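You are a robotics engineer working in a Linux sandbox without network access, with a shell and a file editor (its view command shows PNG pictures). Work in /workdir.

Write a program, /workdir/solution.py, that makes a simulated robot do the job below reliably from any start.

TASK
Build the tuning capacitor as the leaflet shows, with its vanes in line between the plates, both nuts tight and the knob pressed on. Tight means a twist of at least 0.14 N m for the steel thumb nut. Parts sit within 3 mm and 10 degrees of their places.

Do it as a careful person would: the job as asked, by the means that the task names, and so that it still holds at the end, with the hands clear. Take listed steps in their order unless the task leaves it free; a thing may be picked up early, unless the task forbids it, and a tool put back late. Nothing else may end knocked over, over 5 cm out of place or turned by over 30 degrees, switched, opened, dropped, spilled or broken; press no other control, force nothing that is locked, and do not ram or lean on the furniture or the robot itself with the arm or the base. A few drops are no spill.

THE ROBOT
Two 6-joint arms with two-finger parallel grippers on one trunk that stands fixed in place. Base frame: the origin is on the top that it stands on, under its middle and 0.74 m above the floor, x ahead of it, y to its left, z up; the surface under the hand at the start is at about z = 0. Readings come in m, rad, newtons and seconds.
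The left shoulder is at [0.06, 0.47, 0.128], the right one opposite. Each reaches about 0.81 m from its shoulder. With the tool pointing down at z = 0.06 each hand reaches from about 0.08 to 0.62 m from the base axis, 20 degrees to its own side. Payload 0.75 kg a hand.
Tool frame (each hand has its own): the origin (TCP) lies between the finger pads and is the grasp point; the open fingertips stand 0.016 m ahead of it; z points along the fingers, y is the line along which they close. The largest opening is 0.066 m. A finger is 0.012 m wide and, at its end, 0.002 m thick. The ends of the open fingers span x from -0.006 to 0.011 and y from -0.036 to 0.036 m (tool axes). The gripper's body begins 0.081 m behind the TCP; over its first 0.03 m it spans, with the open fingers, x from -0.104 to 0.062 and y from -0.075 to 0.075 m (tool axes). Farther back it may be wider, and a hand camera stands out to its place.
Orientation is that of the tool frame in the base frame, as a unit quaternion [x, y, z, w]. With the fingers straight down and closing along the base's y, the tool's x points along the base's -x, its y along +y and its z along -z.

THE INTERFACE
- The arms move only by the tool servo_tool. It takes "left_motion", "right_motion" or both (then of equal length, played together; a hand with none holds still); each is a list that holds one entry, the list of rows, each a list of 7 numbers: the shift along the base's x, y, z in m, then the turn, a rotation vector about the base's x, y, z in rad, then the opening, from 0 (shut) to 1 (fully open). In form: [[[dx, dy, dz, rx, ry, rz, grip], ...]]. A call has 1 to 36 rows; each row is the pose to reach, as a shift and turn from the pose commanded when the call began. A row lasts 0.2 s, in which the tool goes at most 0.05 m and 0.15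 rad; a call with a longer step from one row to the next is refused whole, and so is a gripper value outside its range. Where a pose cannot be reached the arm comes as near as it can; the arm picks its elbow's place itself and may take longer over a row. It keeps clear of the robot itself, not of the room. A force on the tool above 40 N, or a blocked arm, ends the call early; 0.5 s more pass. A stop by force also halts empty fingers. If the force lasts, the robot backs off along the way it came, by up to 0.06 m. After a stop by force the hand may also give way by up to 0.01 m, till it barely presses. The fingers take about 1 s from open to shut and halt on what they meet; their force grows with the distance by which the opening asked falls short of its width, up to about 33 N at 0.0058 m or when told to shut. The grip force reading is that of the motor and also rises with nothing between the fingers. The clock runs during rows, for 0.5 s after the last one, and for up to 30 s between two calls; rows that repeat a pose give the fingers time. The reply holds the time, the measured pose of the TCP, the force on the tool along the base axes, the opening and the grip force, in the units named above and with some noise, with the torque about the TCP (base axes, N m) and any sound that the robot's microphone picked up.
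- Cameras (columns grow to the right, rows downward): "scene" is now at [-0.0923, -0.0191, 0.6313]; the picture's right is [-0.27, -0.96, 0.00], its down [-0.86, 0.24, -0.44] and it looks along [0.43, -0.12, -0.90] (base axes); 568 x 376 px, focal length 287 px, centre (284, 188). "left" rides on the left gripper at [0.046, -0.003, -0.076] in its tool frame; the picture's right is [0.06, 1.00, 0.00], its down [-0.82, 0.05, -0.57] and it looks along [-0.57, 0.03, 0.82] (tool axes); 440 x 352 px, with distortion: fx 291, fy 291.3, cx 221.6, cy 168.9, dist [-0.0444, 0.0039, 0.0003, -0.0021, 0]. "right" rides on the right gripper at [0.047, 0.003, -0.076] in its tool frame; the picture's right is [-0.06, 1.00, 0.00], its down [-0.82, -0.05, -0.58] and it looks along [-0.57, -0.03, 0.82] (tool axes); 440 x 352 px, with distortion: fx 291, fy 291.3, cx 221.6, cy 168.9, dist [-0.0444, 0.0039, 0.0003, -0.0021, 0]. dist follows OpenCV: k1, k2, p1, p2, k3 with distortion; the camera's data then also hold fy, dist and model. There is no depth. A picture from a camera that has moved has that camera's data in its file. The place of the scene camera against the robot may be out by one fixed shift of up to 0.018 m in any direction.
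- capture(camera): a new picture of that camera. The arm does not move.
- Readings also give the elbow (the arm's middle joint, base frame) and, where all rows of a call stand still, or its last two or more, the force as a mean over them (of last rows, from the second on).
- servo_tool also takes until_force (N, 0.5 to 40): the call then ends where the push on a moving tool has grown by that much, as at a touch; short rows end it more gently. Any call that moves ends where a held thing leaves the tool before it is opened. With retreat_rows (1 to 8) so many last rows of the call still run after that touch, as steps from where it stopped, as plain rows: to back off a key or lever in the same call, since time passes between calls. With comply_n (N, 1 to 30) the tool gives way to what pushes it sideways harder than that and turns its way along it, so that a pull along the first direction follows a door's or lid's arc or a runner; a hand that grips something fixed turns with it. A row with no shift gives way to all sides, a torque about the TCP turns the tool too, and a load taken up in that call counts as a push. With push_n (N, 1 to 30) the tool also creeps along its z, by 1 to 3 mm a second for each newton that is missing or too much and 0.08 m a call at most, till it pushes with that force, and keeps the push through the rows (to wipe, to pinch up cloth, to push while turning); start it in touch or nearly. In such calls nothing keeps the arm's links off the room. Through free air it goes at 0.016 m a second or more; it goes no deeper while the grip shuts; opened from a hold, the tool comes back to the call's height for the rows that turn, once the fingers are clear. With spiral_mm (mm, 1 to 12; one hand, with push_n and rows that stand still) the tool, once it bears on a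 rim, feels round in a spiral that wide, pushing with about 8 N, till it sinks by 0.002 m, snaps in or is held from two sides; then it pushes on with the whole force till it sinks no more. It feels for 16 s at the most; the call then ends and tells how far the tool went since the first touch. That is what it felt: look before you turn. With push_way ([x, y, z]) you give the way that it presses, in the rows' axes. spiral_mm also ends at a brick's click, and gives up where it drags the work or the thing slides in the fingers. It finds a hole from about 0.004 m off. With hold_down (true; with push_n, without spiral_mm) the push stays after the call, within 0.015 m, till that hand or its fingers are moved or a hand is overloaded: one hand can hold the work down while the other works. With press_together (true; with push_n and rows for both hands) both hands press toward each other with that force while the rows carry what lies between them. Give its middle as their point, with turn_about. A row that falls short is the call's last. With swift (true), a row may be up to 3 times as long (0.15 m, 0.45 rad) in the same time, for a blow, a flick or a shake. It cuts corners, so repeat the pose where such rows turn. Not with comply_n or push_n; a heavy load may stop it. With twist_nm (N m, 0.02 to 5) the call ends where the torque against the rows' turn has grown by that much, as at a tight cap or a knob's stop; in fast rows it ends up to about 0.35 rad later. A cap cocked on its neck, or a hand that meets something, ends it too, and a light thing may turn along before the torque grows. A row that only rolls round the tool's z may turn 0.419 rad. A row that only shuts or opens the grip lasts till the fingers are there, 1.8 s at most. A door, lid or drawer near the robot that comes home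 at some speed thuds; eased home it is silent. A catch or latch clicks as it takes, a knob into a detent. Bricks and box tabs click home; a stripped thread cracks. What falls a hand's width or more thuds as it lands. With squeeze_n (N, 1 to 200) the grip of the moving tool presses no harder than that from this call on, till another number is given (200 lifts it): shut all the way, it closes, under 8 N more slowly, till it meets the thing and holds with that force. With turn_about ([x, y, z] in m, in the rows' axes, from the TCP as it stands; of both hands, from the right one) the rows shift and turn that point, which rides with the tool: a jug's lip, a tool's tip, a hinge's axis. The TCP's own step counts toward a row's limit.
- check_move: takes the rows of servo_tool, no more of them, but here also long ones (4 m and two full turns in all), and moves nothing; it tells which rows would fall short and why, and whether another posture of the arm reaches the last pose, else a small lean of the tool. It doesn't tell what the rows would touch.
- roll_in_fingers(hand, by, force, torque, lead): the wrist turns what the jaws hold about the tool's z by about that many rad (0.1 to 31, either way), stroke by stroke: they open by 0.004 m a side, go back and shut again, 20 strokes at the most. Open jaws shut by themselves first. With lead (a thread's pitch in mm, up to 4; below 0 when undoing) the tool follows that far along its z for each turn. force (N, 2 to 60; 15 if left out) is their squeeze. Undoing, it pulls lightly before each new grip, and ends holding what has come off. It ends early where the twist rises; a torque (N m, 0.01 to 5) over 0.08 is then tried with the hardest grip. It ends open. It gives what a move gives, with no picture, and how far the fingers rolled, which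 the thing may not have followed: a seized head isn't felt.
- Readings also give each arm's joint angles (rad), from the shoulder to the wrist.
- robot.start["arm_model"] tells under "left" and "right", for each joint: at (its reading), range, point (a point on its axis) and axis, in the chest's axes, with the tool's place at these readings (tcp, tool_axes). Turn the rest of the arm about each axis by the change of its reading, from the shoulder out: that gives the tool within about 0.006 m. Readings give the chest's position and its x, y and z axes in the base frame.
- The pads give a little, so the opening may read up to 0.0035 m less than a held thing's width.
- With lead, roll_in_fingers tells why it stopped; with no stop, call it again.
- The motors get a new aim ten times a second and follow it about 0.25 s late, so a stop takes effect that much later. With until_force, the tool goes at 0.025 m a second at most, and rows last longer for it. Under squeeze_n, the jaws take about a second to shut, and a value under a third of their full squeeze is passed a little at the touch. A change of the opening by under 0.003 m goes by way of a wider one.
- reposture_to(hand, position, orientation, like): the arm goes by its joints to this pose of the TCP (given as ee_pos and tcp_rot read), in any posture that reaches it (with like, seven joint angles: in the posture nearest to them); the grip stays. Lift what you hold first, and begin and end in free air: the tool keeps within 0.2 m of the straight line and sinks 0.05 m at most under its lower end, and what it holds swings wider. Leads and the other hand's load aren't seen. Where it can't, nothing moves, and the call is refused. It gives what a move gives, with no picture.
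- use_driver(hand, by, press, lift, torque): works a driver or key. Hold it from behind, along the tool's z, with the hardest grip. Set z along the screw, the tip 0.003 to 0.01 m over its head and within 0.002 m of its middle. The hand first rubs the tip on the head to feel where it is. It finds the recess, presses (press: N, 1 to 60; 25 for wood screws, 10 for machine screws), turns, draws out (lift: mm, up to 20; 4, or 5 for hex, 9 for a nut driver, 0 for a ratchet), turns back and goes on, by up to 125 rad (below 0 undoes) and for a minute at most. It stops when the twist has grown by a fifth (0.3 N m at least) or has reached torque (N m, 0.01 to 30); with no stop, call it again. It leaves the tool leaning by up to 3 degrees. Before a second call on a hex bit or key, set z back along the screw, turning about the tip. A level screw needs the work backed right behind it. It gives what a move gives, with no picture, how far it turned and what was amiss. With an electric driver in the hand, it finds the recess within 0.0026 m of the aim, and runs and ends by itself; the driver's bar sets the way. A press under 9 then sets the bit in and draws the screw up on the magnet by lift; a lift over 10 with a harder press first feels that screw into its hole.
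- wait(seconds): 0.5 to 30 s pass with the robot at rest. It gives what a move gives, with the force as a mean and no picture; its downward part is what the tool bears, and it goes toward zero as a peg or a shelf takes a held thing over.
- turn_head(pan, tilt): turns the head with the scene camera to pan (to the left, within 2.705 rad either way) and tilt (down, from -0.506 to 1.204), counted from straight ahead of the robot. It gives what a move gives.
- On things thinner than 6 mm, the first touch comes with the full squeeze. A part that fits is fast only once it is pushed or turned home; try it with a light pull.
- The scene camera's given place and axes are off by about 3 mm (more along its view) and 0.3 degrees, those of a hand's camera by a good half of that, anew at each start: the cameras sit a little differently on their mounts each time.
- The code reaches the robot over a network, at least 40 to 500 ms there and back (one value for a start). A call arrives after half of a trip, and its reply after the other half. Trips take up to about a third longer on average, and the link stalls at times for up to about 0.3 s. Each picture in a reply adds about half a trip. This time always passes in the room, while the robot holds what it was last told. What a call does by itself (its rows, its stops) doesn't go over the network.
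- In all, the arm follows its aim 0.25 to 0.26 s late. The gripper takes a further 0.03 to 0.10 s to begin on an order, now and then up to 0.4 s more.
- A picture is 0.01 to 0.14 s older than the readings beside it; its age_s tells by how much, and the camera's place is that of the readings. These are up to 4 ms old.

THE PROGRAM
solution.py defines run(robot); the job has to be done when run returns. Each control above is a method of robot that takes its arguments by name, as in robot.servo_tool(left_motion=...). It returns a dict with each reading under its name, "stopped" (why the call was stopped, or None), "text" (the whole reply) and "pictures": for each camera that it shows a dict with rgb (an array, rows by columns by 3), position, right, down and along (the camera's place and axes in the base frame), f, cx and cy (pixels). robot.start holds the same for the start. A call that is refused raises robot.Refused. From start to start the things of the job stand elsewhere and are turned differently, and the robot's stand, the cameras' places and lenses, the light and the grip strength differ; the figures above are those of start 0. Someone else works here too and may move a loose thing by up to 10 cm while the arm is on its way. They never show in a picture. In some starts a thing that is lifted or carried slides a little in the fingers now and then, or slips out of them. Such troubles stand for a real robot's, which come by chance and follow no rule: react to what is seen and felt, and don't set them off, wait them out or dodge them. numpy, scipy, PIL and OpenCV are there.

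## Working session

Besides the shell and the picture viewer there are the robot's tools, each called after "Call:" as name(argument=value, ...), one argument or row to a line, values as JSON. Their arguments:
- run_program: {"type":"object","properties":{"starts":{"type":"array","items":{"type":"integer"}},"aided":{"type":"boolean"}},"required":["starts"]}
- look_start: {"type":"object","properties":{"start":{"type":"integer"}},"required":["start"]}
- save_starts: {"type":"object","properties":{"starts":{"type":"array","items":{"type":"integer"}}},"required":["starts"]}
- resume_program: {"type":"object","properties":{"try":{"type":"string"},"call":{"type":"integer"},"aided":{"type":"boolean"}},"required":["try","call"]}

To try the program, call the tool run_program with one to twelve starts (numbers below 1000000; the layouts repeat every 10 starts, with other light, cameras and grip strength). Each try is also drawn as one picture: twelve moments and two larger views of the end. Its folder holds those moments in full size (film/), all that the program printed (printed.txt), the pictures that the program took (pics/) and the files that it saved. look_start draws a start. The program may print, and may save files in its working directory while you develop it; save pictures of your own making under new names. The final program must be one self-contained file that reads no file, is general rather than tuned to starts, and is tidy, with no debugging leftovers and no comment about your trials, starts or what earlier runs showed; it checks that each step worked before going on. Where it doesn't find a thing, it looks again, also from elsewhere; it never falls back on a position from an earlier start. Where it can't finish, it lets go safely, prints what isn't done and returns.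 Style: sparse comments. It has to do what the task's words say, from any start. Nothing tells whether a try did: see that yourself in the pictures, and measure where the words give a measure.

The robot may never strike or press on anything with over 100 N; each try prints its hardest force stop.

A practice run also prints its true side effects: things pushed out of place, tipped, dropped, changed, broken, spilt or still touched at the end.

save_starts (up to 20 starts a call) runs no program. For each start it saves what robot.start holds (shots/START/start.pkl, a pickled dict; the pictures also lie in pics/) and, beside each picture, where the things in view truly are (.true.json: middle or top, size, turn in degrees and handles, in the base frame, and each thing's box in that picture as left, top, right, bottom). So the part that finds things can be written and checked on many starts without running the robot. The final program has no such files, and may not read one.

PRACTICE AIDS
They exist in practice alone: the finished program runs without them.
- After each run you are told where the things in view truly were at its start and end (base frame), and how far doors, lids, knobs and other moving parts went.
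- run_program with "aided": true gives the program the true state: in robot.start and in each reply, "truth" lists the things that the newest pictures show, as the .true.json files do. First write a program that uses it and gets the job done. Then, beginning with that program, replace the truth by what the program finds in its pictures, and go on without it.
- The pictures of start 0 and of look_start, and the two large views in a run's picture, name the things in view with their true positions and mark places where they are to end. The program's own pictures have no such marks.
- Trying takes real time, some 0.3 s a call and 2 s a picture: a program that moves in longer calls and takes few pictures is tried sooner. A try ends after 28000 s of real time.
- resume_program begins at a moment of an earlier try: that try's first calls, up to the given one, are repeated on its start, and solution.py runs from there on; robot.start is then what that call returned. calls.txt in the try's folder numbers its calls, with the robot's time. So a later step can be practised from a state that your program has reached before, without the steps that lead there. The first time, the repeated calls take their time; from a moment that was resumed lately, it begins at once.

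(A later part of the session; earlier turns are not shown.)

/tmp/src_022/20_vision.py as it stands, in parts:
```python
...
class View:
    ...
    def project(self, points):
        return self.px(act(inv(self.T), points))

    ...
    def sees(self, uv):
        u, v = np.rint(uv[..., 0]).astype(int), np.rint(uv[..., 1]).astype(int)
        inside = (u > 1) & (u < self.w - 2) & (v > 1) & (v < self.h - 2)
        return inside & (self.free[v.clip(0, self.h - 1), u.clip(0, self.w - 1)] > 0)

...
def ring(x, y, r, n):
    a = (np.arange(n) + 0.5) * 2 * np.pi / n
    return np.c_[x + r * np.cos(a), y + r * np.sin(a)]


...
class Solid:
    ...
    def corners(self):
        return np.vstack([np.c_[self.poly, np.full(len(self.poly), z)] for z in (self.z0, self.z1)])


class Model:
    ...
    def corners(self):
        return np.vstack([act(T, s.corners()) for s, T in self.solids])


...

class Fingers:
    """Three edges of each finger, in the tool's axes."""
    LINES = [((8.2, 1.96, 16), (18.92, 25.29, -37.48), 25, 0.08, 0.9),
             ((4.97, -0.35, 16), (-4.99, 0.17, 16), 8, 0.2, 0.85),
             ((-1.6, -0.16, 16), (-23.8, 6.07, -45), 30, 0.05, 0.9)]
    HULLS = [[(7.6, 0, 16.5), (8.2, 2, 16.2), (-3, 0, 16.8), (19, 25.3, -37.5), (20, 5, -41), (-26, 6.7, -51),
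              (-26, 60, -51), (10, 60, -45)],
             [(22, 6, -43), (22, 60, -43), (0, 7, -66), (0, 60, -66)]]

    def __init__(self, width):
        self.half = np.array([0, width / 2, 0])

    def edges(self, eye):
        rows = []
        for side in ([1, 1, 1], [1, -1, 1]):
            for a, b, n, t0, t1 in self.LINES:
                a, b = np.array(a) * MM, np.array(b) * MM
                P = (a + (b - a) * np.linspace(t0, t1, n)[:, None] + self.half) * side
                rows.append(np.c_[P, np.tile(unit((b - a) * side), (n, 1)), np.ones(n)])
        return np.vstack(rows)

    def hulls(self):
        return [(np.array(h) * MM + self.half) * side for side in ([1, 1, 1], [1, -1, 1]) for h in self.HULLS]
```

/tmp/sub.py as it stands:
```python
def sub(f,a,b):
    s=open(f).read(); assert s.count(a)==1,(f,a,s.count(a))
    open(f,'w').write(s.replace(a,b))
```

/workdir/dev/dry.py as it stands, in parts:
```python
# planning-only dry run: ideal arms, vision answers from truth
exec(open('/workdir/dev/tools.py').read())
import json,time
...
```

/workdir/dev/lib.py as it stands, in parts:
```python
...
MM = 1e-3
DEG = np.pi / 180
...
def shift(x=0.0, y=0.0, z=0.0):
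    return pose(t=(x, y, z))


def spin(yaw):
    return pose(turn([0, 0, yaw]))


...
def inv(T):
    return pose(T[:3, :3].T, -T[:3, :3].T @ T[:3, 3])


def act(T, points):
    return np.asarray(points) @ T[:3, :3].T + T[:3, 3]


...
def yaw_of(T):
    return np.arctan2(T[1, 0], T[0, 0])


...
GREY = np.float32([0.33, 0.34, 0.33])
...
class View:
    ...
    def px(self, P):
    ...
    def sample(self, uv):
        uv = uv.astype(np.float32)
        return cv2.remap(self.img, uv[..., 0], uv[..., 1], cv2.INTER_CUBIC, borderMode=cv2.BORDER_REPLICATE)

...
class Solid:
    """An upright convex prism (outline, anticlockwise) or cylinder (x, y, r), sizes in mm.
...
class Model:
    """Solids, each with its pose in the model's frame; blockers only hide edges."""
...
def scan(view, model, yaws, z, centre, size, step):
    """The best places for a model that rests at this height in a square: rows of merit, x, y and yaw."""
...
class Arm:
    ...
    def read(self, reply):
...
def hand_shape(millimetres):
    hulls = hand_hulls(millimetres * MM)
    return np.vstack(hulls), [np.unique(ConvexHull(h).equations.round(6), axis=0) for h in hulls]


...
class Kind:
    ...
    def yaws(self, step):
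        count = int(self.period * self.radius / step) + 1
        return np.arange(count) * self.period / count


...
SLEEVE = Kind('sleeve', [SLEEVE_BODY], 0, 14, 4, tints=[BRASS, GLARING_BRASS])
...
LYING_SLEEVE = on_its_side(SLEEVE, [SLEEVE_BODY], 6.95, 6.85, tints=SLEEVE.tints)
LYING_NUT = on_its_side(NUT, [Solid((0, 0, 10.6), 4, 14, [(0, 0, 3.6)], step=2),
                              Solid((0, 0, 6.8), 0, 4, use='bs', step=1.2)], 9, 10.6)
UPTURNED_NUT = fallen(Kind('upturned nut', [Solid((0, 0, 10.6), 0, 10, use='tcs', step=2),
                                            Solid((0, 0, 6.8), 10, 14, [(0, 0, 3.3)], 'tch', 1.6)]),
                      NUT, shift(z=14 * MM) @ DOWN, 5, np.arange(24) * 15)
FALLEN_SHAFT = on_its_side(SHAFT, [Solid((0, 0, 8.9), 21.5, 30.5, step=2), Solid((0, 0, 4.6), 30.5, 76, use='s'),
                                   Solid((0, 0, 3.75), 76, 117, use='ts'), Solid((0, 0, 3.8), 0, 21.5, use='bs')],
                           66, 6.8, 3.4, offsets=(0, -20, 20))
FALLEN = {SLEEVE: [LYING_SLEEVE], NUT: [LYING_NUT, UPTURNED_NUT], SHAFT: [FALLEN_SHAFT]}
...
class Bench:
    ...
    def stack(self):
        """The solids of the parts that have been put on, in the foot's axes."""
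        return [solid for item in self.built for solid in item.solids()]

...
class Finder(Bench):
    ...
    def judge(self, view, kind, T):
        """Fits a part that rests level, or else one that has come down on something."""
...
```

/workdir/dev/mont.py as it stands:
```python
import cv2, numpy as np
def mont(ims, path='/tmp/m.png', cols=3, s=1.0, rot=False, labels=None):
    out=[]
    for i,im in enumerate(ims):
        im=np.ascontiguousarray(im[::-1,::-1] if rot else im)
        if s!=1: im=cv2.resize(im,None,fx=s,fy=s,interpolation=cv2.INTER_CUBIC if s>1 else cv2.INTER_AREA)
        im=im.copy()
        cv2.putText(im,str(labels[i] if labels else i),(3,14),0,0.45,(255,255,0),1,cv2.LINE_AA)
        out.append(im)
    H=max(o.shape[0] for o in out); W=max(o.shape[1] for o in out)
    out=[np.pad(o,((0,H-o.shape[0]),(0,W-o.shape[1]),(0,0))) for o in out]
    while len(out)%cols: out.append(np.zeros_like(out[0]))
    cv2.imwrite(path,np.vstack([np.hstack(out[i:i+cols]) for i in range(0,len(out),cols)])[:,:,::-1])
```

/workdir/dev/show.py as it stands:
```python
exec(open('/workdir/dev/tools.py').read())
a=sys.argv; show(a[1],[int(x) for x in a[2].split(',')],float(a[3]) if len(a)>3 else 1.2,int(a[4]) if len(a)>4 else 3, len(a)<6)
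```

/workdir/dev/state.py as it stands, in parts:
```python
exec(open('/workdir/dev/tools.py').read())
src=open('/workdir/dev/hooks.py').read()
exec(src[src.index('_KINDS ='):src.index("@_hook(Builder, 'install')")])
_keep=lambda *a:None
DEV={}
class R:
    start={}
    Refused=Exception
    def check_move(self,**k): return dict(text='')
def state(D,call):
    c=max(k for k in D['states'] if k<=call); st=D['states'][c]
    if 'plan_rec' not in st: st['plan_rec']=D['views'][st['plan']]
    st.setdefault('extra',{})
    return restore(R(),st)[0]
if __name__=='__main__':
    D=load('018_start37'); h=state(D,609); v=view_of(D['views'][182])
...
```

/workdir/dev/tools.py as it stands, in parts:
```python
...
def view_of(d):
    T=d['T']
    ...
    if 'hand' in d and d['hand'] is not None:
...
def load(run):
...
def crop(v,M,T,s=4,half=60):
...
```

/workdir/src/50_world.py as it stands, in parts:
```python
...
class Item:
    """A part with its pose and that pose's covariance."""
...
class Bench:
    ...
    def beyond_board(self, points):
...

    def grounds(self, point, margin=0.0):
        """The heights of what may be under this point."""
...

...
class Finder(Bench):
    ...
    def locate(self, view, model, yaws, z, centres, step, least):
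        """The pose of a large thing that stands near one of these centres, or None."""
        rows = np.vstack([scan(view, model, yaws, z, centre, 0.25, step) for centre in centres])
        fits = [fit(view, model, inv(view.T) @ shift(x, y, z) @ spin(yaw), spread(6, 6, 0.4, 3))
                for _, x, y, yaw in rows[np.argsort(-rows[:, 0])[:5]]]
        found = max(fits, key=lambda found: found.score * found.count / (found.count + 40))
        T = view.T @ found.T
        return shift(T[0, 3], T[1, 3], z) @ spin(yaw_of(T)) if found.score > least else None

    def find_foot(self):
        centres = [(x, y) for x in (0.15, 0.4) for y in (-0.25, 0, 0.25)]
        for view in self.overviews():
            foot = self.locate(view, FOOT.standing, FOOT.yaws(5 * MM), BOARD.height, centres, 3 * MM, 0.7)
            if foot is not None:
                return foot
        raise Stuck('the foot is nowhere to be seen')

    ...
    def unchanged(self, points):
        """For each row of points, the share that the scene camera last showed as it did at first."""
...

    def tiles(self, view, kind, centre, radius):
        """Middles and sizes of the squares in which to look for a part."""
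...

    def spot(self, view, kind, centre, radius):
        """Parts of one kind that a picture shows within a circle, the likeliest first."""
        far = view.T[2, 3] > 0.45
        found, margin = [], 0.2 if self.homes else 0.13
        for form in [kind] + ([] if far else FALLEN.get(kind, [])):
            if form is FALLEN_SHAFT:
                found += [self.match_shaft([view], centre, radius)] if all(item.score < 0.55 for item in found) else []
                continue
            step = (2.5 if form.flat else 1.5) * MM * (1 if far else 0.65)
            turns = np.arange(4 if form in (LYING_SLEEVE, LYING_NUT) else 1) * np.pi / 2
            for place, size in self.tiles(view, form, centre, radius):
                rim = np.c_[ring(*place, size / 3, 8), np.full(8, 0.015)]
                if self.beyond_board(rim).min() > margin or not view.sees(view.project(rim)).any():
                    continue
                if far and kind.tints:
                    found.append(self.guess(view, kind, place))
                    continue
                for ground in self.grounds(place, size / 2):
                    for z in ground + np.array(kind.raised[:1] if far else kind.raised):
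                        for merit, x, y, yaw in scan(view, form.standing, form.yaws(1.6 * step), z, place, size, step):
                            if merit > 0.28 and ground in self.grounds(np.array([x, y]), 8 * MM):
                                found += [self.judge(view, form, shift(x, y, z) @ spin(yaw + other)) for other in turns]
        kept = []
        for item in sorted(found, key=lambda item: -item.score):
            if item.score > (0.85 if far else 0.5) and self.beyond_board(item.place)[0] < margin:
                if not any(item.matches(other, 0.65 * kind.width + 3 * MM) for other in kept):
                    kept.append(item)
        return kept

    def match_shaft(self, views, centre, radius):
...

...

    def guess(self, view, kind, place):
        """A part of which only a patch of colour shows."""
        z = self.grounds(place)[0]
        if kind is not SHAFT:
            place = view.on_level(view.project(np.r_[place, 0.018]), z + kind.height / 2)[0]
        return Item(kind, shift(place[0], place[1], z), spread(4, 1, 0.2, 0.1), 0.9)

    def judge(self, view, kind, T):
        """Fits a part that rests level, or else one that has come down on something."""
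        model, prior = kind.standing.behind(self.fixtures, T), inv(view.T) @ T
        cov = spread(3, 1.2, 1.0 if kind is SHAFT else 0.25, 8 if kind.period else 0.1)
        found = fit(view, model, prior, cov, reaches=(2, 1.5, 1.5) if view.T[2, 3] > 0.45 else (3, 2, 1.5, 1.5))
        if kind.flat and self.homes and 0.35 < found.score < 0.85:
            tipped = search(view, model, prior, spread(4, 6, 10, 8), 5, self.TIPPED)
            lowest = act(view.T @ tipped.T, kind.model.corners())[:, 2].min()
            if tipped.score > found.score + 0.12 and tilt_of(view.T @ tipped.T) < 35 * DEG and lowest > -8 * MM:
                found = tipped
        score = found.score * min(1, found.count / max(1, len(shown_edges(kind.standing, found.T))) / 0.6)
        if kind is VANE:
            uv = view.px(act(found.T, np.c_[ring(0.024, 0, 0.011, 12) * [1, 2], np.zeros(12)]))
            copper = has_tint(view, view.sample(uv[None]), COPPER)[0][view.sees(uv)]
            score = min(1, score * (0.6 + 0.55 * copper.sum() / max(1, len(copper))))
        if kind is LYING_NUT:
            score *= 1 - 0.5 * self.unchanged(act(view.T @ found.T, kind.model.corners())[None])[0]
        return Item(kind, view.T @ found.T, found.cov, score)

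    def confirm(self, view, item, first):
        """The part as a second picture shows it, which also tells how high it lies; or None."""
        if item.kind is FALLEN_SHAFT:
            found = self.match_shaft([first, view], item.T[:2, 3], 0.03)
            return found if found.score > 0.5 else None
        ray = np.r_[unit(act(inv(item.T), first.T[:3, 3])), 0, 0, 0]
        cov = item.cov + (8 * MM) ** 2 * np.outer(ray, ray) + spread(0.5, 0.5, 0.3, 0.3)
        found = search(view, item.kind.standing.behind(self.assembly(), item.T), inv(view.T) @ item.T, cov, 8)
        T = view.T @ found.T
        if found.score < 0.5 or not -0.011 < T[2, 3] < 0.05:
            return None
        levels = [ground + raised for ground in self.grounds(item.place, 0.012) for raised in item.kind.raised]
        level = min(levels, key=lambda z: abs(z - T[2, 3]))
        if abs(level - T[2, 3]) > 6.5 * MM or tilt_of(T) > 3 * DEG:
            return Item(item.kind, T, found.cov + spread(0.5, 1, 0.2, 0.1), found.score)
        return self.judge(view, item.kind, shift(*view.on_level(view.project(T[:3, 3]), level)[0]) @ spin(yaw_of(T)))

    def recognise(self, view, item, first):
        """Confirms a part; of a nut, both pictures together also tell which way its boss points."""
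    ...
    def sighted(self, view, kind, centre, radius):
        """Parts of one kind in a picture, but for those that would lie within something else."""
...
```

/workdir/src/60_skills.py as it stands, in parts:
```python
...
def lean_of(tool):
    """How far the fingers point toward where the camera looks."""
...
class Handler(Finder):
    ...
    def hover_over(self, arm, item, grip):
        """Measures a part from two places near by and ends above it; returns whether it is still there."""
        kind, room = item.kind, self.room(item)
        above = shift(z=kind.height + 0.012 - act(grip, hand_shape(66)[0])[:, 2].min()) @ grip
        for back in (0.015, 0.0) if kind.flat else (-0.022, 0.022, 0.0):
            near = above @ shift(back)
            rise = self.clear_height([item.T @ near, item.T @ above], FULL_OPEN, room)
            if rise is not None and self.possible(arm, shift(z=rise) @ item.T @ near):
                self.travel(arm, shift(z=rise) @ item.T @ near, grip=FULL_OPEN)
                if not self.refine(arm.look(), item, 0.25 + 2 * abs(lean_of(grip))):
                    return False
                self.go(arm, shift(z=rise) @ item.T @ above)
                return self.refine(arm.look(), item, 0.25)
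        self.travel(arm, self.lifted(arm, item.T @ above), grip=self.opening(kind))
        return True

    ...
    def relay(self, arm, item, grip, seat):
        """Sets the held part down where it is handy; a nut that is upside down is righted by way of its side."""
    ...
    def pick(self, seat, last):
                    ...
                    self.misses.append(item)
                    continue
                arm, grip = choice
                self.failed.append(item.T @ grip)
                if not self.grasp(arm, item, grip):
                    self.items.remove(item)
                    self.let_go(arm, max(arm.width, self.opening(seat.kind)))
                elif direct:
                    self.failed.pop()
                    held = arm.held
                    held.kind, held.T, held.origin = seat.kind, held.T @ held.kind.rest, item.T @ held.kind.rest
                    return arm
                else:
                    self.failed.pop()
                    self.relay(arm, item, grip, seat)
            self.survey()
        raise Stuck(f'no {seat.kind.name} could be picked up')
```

```bash
cd /workdir; sed -n '/STEP 15/,/STEP 16/p' runs/022_start84/printed.txt | grep -E "sighted|confirm|refine|grasp|RELAY|relayed|held v|jaws|NOTE|move z" | cut -c1-150 | head -60; python3 dev/show.py 022_start84 226,227,229,231,232,233 1.0 3
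```

```text
[749 1405s]   sighted v226 lying sleeve(43,-216,0,0.95)
[752 1409s]   confirm v227 1.00 z -3.1 lying sleeve(42,-216,0,1.00) tilt 0.0 
[753 1409s]   grasp right lying sleeve(42,-216,0,1.00) yaw 179 lean 0
[756 1416s]   refine v228 0.66 n72 [  42.61 -216.56   -1.71] by [-0.27  0.08 -0.77  0.02  0.76 -1.82]
[758 1419s]   refine v229 0.87 n72 [  42.38 -216.85   -2.17] by [-0.22 -0.29 -0.46  0.12 -0.59 -1.34]
[761 1424s]    jaws 6.9 force 23.0
[761 1424s] NOTE grasp failed
[762 1427s]    jaws 22.8 force 0.1
[769 1455s]   sighted v231 lying sleeve(45,-216,0,0.68)
[772 1459s]   confirm v232 0.73 z 4.0 lying sleeve(43,-216,0,0.69) tilt 0.1 
[773 1459s]   grasp right lying sleeve(43,-216,0,0.69) yaw 87 lean 0
[776 1467s]   refine v233 0.33 n56 [  43.53 -216.4    -0.18] by [0. 0. 0. 0. 0. 0.]
[776 1467s] NOTE grasp failed
[777 1469s]    jaws 66.1 force 0.0
[784 1493s]   sighted v235 lying sleeve(45,-216,0,0.71) lying sleeve(48,-202,0,0.53)
[787 1497s]   confirm v236 0.70 z 5.9 lying sleeve(41,-216,8,0.71) tilt 0.1 
[788 1497s]   grasp right lying sleeve(41,-216,8,0.71) yaw 86 lean -22
[791 1505s]   refine v237 0.69 n72 [  42.54 -216.      7.  ] by [ 0.24 -1.01 -1.95  0.02  2.67  7.39]
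[793 1507s]   refine v238 0.76 n56 [  42.73 -215.7     6.54] by [ 0.3  -0.16 -0.47  0.04 -0.56  9.79]
[797 1515s]    jaws 13.5 force 23.7
[798 1515s]   held v239 0.69 w13.5 at [ 0.23  0.   20.15] by [ 0.8   0.    0.33  3.94 -5.01 -9.57] in foot [-141.92 -154.22   -2.08]
[799 1518s]   RELAY right lying sleeve lean -22
[804 1531s]    move z 28.7 miss [-0.37  0.51  0.   -1.35 -1.21 -4.14] F [ 0.7 -1.3  7.6]
[805 1534s]    jaws 23.2 force 0.1
[806 1536s]   relayed to [  93.14 -271.96    9.  ]
[812 1560s]   sighted v241 lying sleeve(88,-270,8,0.57)
[815 1564s]   confirm v242 0.72 z 5.1 lying sleeve(88,-270,8,0.68) tilt 0.1 
[816 1564s]   grasp right lying sleeve(88,-270,8,0.68) yaw 92 lean -22
[819 1571s]   refine v243 0.84 n56 [  88.28 -270.79    6.29] by [  0.52  -0.48  -1.98   0.01  -1.94 -28.36]
[821 1573s]   refine v244 0.90 n72 [  88.32 -270.39    5.99] by [-0.4   0.04 -0.3  -0.01  2.29 -4.26]
[824 1579s]    jaws 12.2 force 23.9
[825 1579s]   held v245 0.89 w12.2 at [ 0.64 -0.03 17.3 ] by [  1.58  -0.03  -1.97 -12.28 -18.74  30.31] in foot [ -96.19 -208.6    -0.24]
[826 1582s]   RELAY right lying sleeve lean -22
[831 1596s]    move z 28.0 miss [-0.64 -0.29  0.7  -5.39  2.48 -5.29] F [1.6 0.8 5.8]
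[832 1598s]    jaws 23.2 force 0.1
[833 1600s]   relayed to [ 138.14 -271.96    9.  ]
[839 1625s]   sighted v247 sleeve(140,-271,8,0.81)
[842 1628s]   confirm v248 0.83 z 6.1 sleeve(140,-271,8,0.81) tilt 0.0 
[843 1628s]   grasp right sleeve(140,-271,8,0.81) yaw 90 lean 0
[846 1634s]   refine v249 0.80 n70 [ 140.07 -271.89    8.67] by [-0.44 -0.24  0.15  0.46  0.14  0.  ]
[848 1637s]   refine v250 0.83 n71 [ 140.06 -271.76    8.25] by [-0.01  0.13 -0.42 -0.63  0.17  0.  ]
[853 1646s]    jaws 12.2 force 24.0
[854 1646s]   held v251 0.96 w12.2 at [ 2.04 -0.04 19.61] by [ 0.15 -0.04  0.07 -0.88 -2.9  -0.  ] in foot [ -43.72 -209.28   -0.6 ]
[858 1655s]   held v252 0.48 w12.2 at [ 1.86 -0.19 19.58] by [-0.18 -0.15 -0.03 -1.23  2.57 -0.01] in foot [ -8.22 -10.33 142.1 ]
[860 1659s]   held v253 0.47 w12.2 at [ 2.01 -0.45 19.61] by [ 0.15 -0.26  0.03 -2.04 -0.16 -0.01] in foot [ 12.41 -56.73 125.39]
[862 1663s]    move z 141.6 miss [ 0.2   0.35  5.    1.61 -6.86  3.87] F [ 1.6  0.8 18.9]
[863 1663s]   held v254 0.67 w12.4 at [ 1.99 -0.29 19.64] by [-0.02  0.16  0.02 -0.01 -0.95  0.  ] in foot [ 11.38 -55.6  107.74]
[864 1666s]    move z 115.2 miss [ 0.14  0.05  0.66  0.09 -7.19  4.08] F [-0.3 -0.1  5.3]
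[865 1666s]   held v255 0.78 w12.1 at [ 1.97 -0.17 19.65] by [-0.02  0.11  0.01  0.4  -2.65  0.01] in foot [ 11.34 -55.39  86.43]
[866 1668s]    move z 112.2 miss [-0.27  0.16  0.7   2.19 -1.95  3.58] F [-0.1  0.6  5.7]
[867 1668s]   held v256 0.85 w12.1 at [ 1.97 -0.09 19.66] by [-0.    0.08  0.01  0.53 -2.86  0.01] in foot [ 11.14 -55.43  83.56]
[868 1670s]    jaws 21.8 force 0.2
```

View /tmp/m.png

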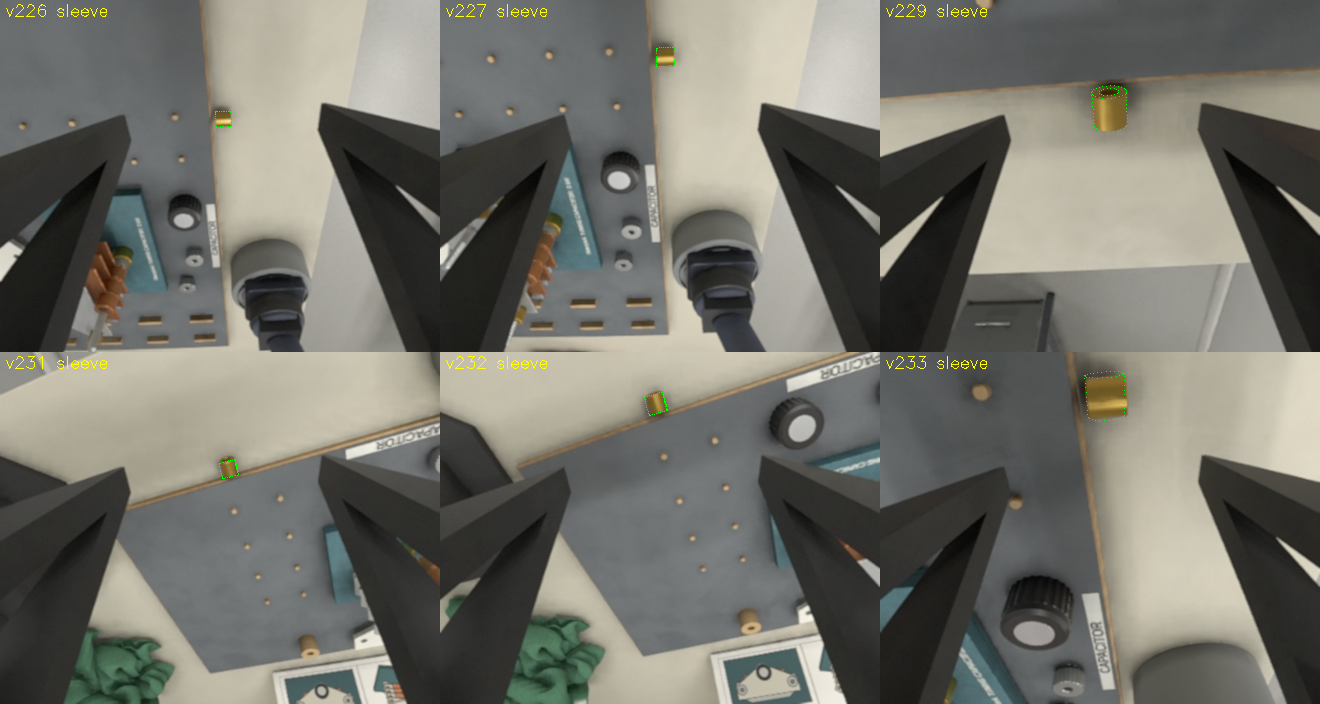

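```bash
cd /workdir; cat > /tmp/c10.py <<'E'
exec(open('/workdir/dev/tools.py').read())
import re
def stripes(view,T):
    along,aside=np.meshgrid(*[np.linspace(-4.5*MM,4.5*MM,7)]*2)
    grey=view.sample(view.px(act(T,np.stack([along,aside,0*along+0.012],-1))))@GREY
    return grey.mean(1).var()/(grey.var()+1)
rows=[]
for run in sorted(glob.glob('/workdir/runs/02[12]_start*'))+sorted(glob.glob('/workdir/runs/018_start*')):
    name=os.path.basename(run)
    try: D=load(name)
    except Exception: continue
    txt=open(run+'/printed.txt').read()
    for m in re.finditer(r'confirm v(\d+) \S+ z \S+ lying sleeve',txt):
        for i in (int(m[1])-1,int(m[1])):
            d=D['views'][i]; fs=[F for F in d['fits'] if F['label']=='lying sleeve']
            if not fs: continue
            F=max(fs,key=lambda F:F['score']); v=view_of(d); T=F['T']
            rows.append((stripes(v,T),stripes(v,T@spin(np.pi/2)),F['score'],name,i,crop(v,Model([(Solid((0,0,.1),0,.1),shift(z=.007))]),T,3,16)))
rows.sort(key=lambda r:r[0]); print(len(rows)); print(np.array([r[0] for r in rows])); print(np.array([r[1] for r in rows]))
ims=[]
for r in rows[:48]:
    im=r[5].copy(); cv2.putText(im,'%.2f %.2f'%r[:2],(2,10),0,.4,(255,0,0),1); cv2.putText(im,'%.2f'%r[2],(2,92),0,.4,(255,0,0),1); ims.append(im)
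cv2.imwrite('/tmp/m.png',np.vstack([np.hstack(ims[k:k+12]) for k in range(0,48,12)])[...,::-1])
E
python3 /tmp/c10.py
```

```text
66
[0.   0.   0.01 0.01 0.01 0.01 0.01 0.04 0.06 0.08 0.13 0.42 0.69 0.7  0.93 0.95 0.95 0.95 0.95 0.96 0.96 0.96 0.97 0.97 0.98 0.98 0.98 0.98 0.98 0.98 0.98 0.98 0.98 0.99 0.99 0.99 0.99
 0.99 0.99 0.99 0.99 0.99 0.99 0.99 0.99 0.99 0.99 0.99 1.   1.   1.   1.   1.   1.   1.   1.   1.   1.   1.   1.   1.   1.   1.   1.   1.   1.  ]
[0.98 0.99 0.95 0.96 0.97 0.94 0.96 0.94 0.92 0.89 0.85 0.43 0.09 0.29 0.03 0.   0.01 0.03 0.03 0.02 0.01 0.01 0.01 0.01 0.   0.01 0.   0.01 0.01 0.   0.   0.01 0.01 0.   0.01 0.   0.
 0.   0.   0.   0.   0.   0.   0.   0.   0.   0.   0.   0.   0.   0.   0.   0.   0.   0.   0.   0.   0.   0.   0.   0.   0.   0.   0.   0.   0.  ]
```

View /tmp/m.png

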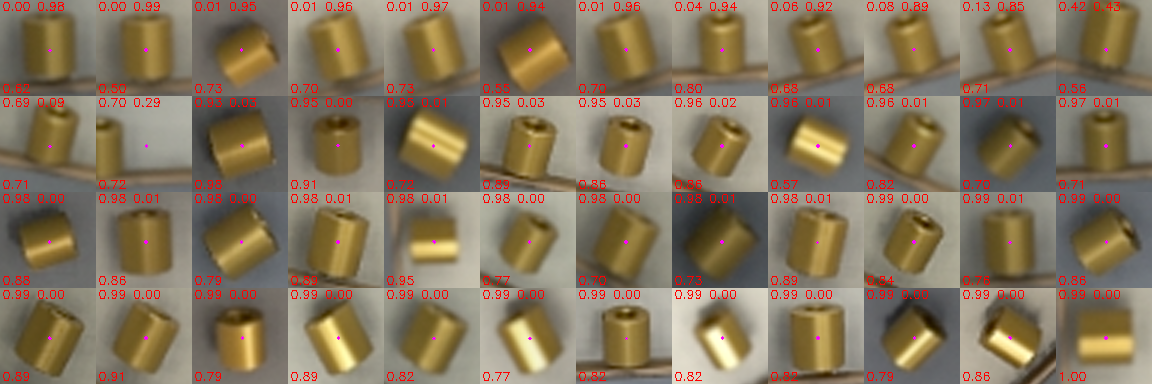

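```bash
cd /workdir; cat > /tmp/e5.py <<'E'
exec(open('/tmp/sub.py').read())
W,S='/workdir/src/50_world.py','/workdir/src/60_skills.py'
sub(W,'''        if kind is LYING_NUT:
            score *=''','''        if kind is LYING_SLEEVE:
            score *= 0.7 + 0.3 * stripes(view, found.T @ shift(z=12 * MM), 4.5 * MM)
        if kind is LYING_NUT:
            score *=''')
sub('/workdir/src/20_vision.py','''class Fingers:''','''def stripes(view, T, half):
    """How much of the shading in a square runs along its x, as it does along a cylinder."""
    patch = np.stack(np.meshgrid(*[np.linspace(-half, half, 7)] * 2, [0.0]), -1)[:, :, 0]
    grey = view.sample(view.px(act(T, patch))) @ GREY
    return grey.mean(1).var() / (grey.var() + 1)


class Fingers:''')
sub(S,'''        for back in (0.015, 0.0) if kind.flat else (-0.022, 0.022, 0.0):
''','''        backs = (0.022, 0.0) if lean_of(grip) > 12 * DEG else (-0.022, 0.022, 0.0)
        for back in (0.015, 0.0) if kind.flat else backs:
''')
sub(S,'''                    self.failed.pop()
                    self.relay(arm, item, grip, seat)
''','''                    self.relay(arm, item, grip, seat)
                    self.failed.pop()
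''')
E
python3 /tmp/e5.py; cat > /tmp/c11.py <<'E'
exec(open('/workdir/dev/state.py').read().split("if __name__")[0])
import re
D=load('022_start84'); h=state(D,749); arm=h.arms[1]; v=view_of(D['views'][226])
for kind in (LYING_SLEEVE,LYING_NUT,UPTURNED_NUT,SLEEVE):
    seen=set()
    for grip in kind.grips:
        l=round(lean_of(grip)/DEG)
        if l in seen: continue
        seen.add(l); above=shift(z=kind.height+0.012-act(grip,hand_shape(66)[0])[:,2].min())@grip
        print(kind.name,l,[[int(v.px(act(arm.hand@inv(shift(z=r)@above@shift(b)),kind.middle))[1]) for b in (-.022,0,.022)] for r in (0,.016,.04)])
out=[]
for run in sorted(glob.glob('/workdir/runs/02[12]_start*')):
    name=os.path.basename(run); D=load(name); txt=open(run+'/printed.txt').read()
    for m in re.finditer(r'confirm v(\d+) \S+ z \S+ lying sleeve\((-?\d+),(-?\d+)',txt):
        i=int(m[1]); h=state(D,D['views'][i]['call']); v1,v2=view_of(D['views'][i-1]),view_of(D['views'][i])
        h.items=[x for x in h.items if x.kind.upright is SLEEVE]
        s=h.sighted(v1,SLEEVE,np.array([int(m[2]),int(m[3])])*MM,.02)
        r=s and h.recognise(v2,s[0],v1)
        old=max((F for F in D['views'][i-1]['fits'] if 'sleeve' in F['label']),key=lambda F:F['score'])
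        print(name,i,'old %.2f/%.2f'%(old['score'],stripes(v1,old['T']@shift(z=.012),.0045)),'new',s and '%s %.2f/%.2f'%(s[0].kind.name,s[0].score,stripes(v1,inv(v1.T)@s[0].T@shift(z=.012),.0045)),r and '%.2f z%.0f'%(r.score,r.T[2,3]*1e3))
E
python3 /tmp/c11.py
```

```text
lying sleeve 0 [[45, 103, 150], [36, 89, 133], [26, 72, 112]]
lying sleeve 45 [[-10, 60, 117], [-51, 21, 80], [-107, -33, 27]]
lying sleeve 32 [[5, 71, 125], [-25, 40, 93], [-63, 0, 51]]
lying sleeve 20 [[20, 83, 134], [-1, 58, 107], [-27, 27, 74]]
lying sleeve -22 [[69, 122, 166], [73, 120, 159], [77, 117, 151]]
lying sleeve -35 [[84, 135, 177], [94, 139, 176], [106, 143, 175]]
lying nut 0 [[32, 91, 139], [25, 78, 123], [17, 63, 104]]
lying nut 45 [[-29, 45, 105], [-71, 5, 67], [-127, -49, 14]]
lying nut 32 [[-11, 57, 113], [-41, 26, 81], [-79, -14, 40]]
lying nut 20 [[5, 69, 122], [-15, 45, 96], [-39, 16, 64]]
lying nut -22 [[60, 113, 157], [65, 112, 151], [71, 110, 144]]
lying nut -35 [[78, 128, 170], [89, 133, 169], [101, 138, 169]]
upturned nut 0 [[46, 104, 152], [36, 90, 134], [26, 73, 113]]
upturned nut 45 [[-7, 64, 120], [-48, 24, 83], [-105, -30, 30]]
upturned nut 32 [[8, 74, 128], [-23, 42, 96], [-62, 0, 53]]
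upturned nut 20 [[22, 85, 136], [0, 60, 109], [-26, 29, 76]]
upturned nut -22 [[69, 123, 167], [73, 120, 160], [77, 117, 151]]
upturned nut -35 [[83, 135, 177], [94, 139, 176], [106, 143, 175]]
sleeve 0 [[45, 103, 150], [36, 89, 133], [26, 72, 112]]
sleeve 20 [[22, 84, 135], [0, 60, 108], [-25, 29, 75]]
sleeve -20 [[64, 118, 163], [67, 115, 155], [71, 111, 146]]
021_start51 237 old 0.86/0.99 new lying sleeve 0.91/1.00 0.82 z-0
021_start51 243 old 0.88/0.98 new lying sleeve 0.87/0.98 0.96 z8
021_start54 177 old 0.92/0.24 new lying sleeve 0.88/0.95 0.85 z-1
021_start55 221 old 0.84/0.99 new lying sleeve 0.84/0.99 0.87 z-1
021_start56 216 old 0.81/1.00 new lying sleeve 0.81/1.00 0.82 z-8
021_start57 217 old 0.74/1.00 new lying sleeve 0.74/1.00 0.78 z-0
021_start65 215 old 0.86/0.96 new lying sleeve 0.85/0.96 0.92 z-1
022_start71 212 old 0.84/1.00 new lying sleeve 0.84/1.00 0.80 z-1
022_start71 218 old 0.73/0.01 new lying sleeve 0.66/0.94 0.71 z8
022_start71 224 old 0.79/0.99 new lying sleeve 0.79/0.99 0.63 z8
022_start74 122 old 0.84/0.24 new lying sleeve 0.67/0.90 0.49 z-0
022_start74 126 old 0.92/0.17 new lying sleeve 0.71/0.97 0.74 z-1
022_start74 132 old 0.70/0.97 new lying sleeve 0.69/0.97 0.64 z8
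022_start75 175 old 0.89/0.28 new lying sleeve 0.73/0.98 0.80 z-1
022_start76 205 old 1.00/1.00 new lying sleeve 1.00/1.00 0.91 z-7
022_start77 191 old 0.75/1.00 new lying sleeve 0.74/1.00 0.81 z-0
022_start84 119 old 0.85/0.20 new sleeve 0.70/0.89 0.64 z-0
022_start84 127 old 0.68/0.06 new lying sleeve 0.65/0.84 None
022_start84 227 old 0.95/0.98 new lying sleeve 0.95/0.98 1.00 z-1
022_start84 232 old 0.68/0.08 new lying sleeve 0.59/0.79 0.52 z-0
022_start84 236 old 0.71/0.13 new lying sleeve 0.62/0.85 None
022_start84 242 old 0.57/0.96 new lying sleeve 0.57/0.96 0.68 z8
```

```bash
cd /workdir; cat > /tmp/c12.py <<'E'
exec(open('/workdir/dev/state.py').read().split("if __name__")[0])
import re
def most(v,T): return max(stripes(v,T@shift(z=.0139)@spin(a),.0045) for a in np.arange(8)*np.pi/8)
rows=[]
for run in sorted(glob.glob('/workdir/runs/022_start*')):
    name=os.path.basename(run); D=load(name); txt=open(run+'/printed.txt').read()
    for m in re.finditer(r'confirm v(\d+) \S+ z \S+ sleeve\(',txt):
        for i in (int(m[1])-1,int(m[1])):
            d=D['views'][i]; fs=[F for F in d['fits'] if F['label']=='sleeve']
            if fs: F=max(fs,key=lambda F:F['score']); rows.append((most(view_of(d),F['T']),F['score'],name,i))
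rows.sort(); print(len(rows),np.percentile([r[0] for r in rows],[5,50,90,95,99])); print([(round(float(r[0]),2),round(float(r[1]),2),r[2][-2:],r[3]) for r in rows[-8:]])
D=load('022_start84'); ims=[]
for i in (118,119,126,127,231,232,235,236):
    h=state(D,D['views'][i]['call']); v=view_of(D['views'][i]); p=np.array([.0428,-.2166])
    a=h.judge(v,LYING_SLEEVE,shift(*p,0)); r=scan(v,SLEEVE.standing,[0.],0,p,.016,MM); b=max((h.judge(v,SLEEVE,shift(x,y,0)) for _,x,y,_ in r),key=lambda i:i.score)
    print(i,'true lying %.2f'%a.score,'standing %.2f stripes %.2f'%(b.score,most(v,inv(v.T)@b.T)))
    ims.append(crop(v,LYING_SLEEVE.model,inv(v.T)@a.T,5,17))
cv2.imwrite('/tmp/m.png',np.hstack(ims)[...,::-1])
E
python3 /tmp/c12.py
```

```text
202 [0.38 0.42 0.53 0.57 0.69]
[(0.59, 0.95, '77', 208), (0.59, 0.85, '72', 198), (0.59, 0.93, '72', 209), (0.61, 0.81, '75', 163), (0.64, 0.9, '84', 110), (0.69, 0.88, '84', 122), (0.99, 0.67, '84', 123), (0.99, 0.64, '84', 111)]
118 true lying 0.83 standing 0.71 stripes 0.98
119 true lying 0.74 standing 0.64 stripes 0.99
126 true lying 0.70 standing 0.49 stripes 0.97
127 true lying 0.69 standing 0.56 stripes 0.96
231 true lying 0.70 standing 0.50 stripes 0.94
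232 true lying 0.64 standing 0.56 stripes 0.98
235 true lying 0.71 standing 0.53 stripes 0.97
236 true lying 0.67 standing 0.55 stripes 0.96
```

View /tmp/m.png

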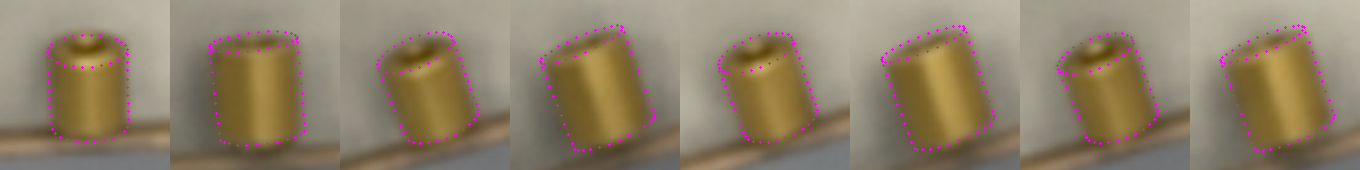

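```bash
cd /workdir; cat > /tmp/e6.py <<'E'
exec(open('/tmp/sub.py').read())
W,V='/workdir/src/50_world.py','/workdir/src/20_vision.py'
a=open(V).read(); i=a.index('def stripes'); j=a.index('class Fingers:')
open(V,'w').write(a[:i]+'''def stripes(view, T):
    """How much of the shading on top of a sleeve with this pose runs along its x, as it does along a cylinder."""
    patch = np.stack(np.meshgrid(*[np.linspace(-4.5, 4.5, 7)] * 2, [13.0]), -1)[:, :, 0] * MM
    grey = view.sample(view.project(act(T, patch))) @ GREY
    return grey.mean(1).var() / (grey.var() + 1)


def along_stripes(view, T):
    return max((T @ spin(yaw * DEG) for yaw in range(0, 180, 10)), key=lambda T: stripes(view, T))


'''+a[j:])
a=open(W).read(); i=a.index('    def spot(self'); j=a.index('        kept = []')
a=a[:i]+'''    def placings(self, view, kind, place, size, far):
        """Poses in a square at which a part may rest."""
        step = (2.5 if kind.flat else 1.5) * MM * (1 if far else 0.65)
        turns = np.arange(4 if kind in (LYING_SLEEVE, LYING_NUT) else 1) * np.pi / 2
        for ground in self.grounds(place, size / 2):
            for z in ground + np.array(kind.raised[:1] if far else kind.raised):
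                poses = [shift(x, y, z) @ spin(yaw + other) for merit, x, y, yaw
                         in scan(view, kind.standing, kind.yaws(1.6 * step), z, place, size, step)
                         if merit > 0.28 for other in turns]
                if kind is LYING_SLEEVE:
                    poses.append(along_stripes(view, self.guess(view, kind, place, z).T))
                yield from (T for T in poses if ground in self.grounds(T[:2, 3], 8 * MM))

    def spot(self, view, kind, centre, radius):
        """Parts of one kind that a picture shows within a circle, the likeliest first."""
        far = view.T[2, 3] > 0.45
        found, margin = [], 0.2 if self.homes else 0.13
        for form in [kind] + ([] if far else FALLEN.get(kind, [])):
            if form is FALLEN_SHAFT:
                found += [self.match_shaft([view], centre, radius)] if all(item.score < 0.55 for item in found) else []
                continue
            for place, size in self.tiles(view, form, centre, radius):
                rim = np.c_[ring(*place, size / 3, 8), np.full(8, 0.015)]
                if self.beyond_board(rim).min() > margin or not view.sees(view.project(rim)).any():
                    continue
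                if far and kind.tints:
                    found.append(self.guess(view, kind, place, self.grounds(place)[0]))
                else:
                    found += [self.judge(view, form, T) for T in self.placings(view, form, place, size, far)]
'''+a[j:]
open(W,'w').write(a)
sub(W,'''    def guess(self, view, kind, place):
        """A part of which only a patch of colour shows."""
        z = self.grounds(place)[0]
''','''    def guess(self, view, kind, place, z):
        """A part, resting at this height, of which only a patch of colour shows."""
''')
a=open(W).read(); i=a.index("        if kind is LYING_SLEEVE:\n            score"); j=a.index('    def confirm(')
a=a[:i]+'''        T = view.T @ found.T
        if kind is SLEEVE and stripes(view, along_stripes(view, T)) > 0.85:
            score *= 0.7
        if kind is LYING_SLEEVE:
            score *= 0.7 + 0.3 * stripes(view, T)
        if kind is LYING_NUT:
            score *= 1 - 0.5 * self.unchanged(act(T, kind.model.corners())[None])[0]
        return Item(kind, T, found.cov, score)

'''+a[j:]
open(W,'w').write(a)
E
python3 /tmp/e6.py; awk 'length>120{print FILENAME": "FNR}' src/*; cat > /tmp/c13.py <<'E'
exec(open('/workdir/dev/state.py').read().split("if __name__")[0])
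import re,time
part=int(sys.argv[1]); n=0; t0=time.time()
for run in (sorted(glob.glob('/workdir/runs/02[12]_start*')))[part::2]:
    name=os.path.basename(run); D=load(name); txt=open(run+'/printed.txt').read()
    for m in re.finditer(r'confirm v(\d+) \S+ z \S+ (lying sleeve|sleeve)\((-?\d+),(-?\d+),(-?\d+),([\d.]+)',txt):
        i=int(m[1]); h=state(D,D['views'][i]['call']); v1,v2=view_of(D['views'][i-1]),view_of(D['views'][i])
        h.items=[x for x in h.items if x.kind.upright is SLEEVE]; p=np.array([int(m[3]),int(m[4])])*MM
        s=min(h.sighted(v1,SLEEVE,p,.035),default=None,key=lambda s:np.linalg.norm(s.place-p)/.05-s.score)
        r=s and h.recognise(v2,s,v1); n+=1
        if m[2]!='sleeve' or not r or r.kind is not SLEEVE or abs(r.score-float(m[6]))>.06 or np.linalg.norm(r.place-p)>.003:
            print(name,i,'old',*m.groups()[1:],'| new',s and '%s %.2f/%.2f'%(s.kind.name,s.score,stripes(v1,s.T)),r and '(%d,%d,%d) %.2f yaw %d'%(*r.T[:3,3]*1e3,r.score,yaw_of(r.T)/DEG))
print(n,time.time()-t0)
E
(python3 /tmp/c13.py 0 > /tmp/o0 & python3 /tmp/c13.py 1 > /tmp/o1; wait); cat /tmp/o0 /tmp/o1
```

```text
021_start54 177 old lying sleeve 42 -217 0 0.86 | new lying sleeve 0.88/0.96 (42,-217,0) 0.85 yaw 0
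021_start56 216 old lying sleeve 401 -241 -7 0.82 | new lying sleeve 0.81/1.00 (401,-241,-7) 0.82 yaw 176
022_start74 122 old lying sleeve 44 -215 0 0.66 | new lying sleeve 0.80/0.98 (43,-215,0) 0.71 yaw -1
022_start74 126 old lying sleeve 43 -215 0 0.75 | new lying sleeve 0.77/0.98 (43,-215,0) 0.73 yaw 0
022_start74 132 old lying sleeve 92 -270 8 0.64 | new lying sleeve 0.69/0.97 (92,-270,8) 0.64 yaw -15
022_start76 205 old lying sleeve 401 -242 -6 0.89 | new lying sleeve 1.00/1.00 (401,-242,-7) 0.91 yaw 175
104 71.87670040130615
021_start51 237 old lying sleeve 396 -326 0 0.82 | new lying sleeve 0.91/0.99 (396,-326,0) 0.82 yaw -173
021_start51 243 old lying sleeve 286 -216 8 0.98 | new lying sleeve 0.87/0.97 (286,-216,8) 0.96 yaw -15
021_start55 221 old lying sleeve 45 -267 0 0.87 | new lying sleeve 0.84/0.99 (45,-267,0) 0.87 yaw 0
021_start57 217 old lying sleeve 399 -35 0 0.77 | new lying sleeve 0.74/1.00 (399,-35,0) 0.78 yaw -167
021_start65 215 old lying sleeve 45 -267 0 0.91 | new lying sleeve 0.85/0.97 (45,-267,0) 0.92 yaw 0
022_start71 212 old lying sleeve 396 -326 0 0.82 | new lying sleeve 0.84/0.99 (396,-326,0) 0.80 yaw -171
022_start71 218 old lying sleeve 270 -217 9 0.68 | new lying sleeve 0.70/0.98 (271,-215,8) 0.80 yaw 162
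022_start71 224 old lying sleeve 250 -254 8 0.67 | new lying sleeve 0.79/0.99 (250,-254,8) 0.63 yaw 46
022_start75 175 old lying sleeve 45 -268 0 0.81 | new lying sleeve 0.76/0.99 (45,-268,0) 0.79 yaw 0
022_start77 191 old lying sleeve 399 -36 0 0.77 | new lying sleeve 0.74/1.00 (399,-36,0) 0.81 yaw -169
022_start84 111 old sleeve 42 -216 0 0.59 | new lying sleeve 0.77/0.96 (43,-216,0) 0.71 yaw 1
022_start84 119 old lying sleeve 43 -217 0 0.64 | new lying sleeve 0.80/0.98 (42,-216,0) 0.75 yaw 0
022_start84 123 old sleeve 42 -216 0 0.71 | new lying sleeve 0.76/0.96 (43,-216,0) 0.62 yaw 0
022_start84 127 old lying sleeve 43 -217 0 0.71 | new lying sleeve 0.77/0.96 (42,-216,0) 0.67 yaw 2
022_start84 227 old lying sleeve 42 -216 0 1.00 | new lying sleeve 0.95/0.98 (42,-216,0) 1.00 yaw -1
022_start84 232 old lying sleeve 43 -216 0 0.69 | new lying sleeve 0.65/0.96 (42,-216,0) 0.66 yaw 177
022_start84 236 old lying sleeve 41 -216 8 0.71 | new lying sleeve 0.69/0.94 (42,-216,0) 0.72 yaw 1
022_start84 242 old lying sleeve 88 -270 8 0.68 | new lying sleeve 0.57/0.97 (88,-270,8) 0.68 yaw -88
109 74.31242394447327
```

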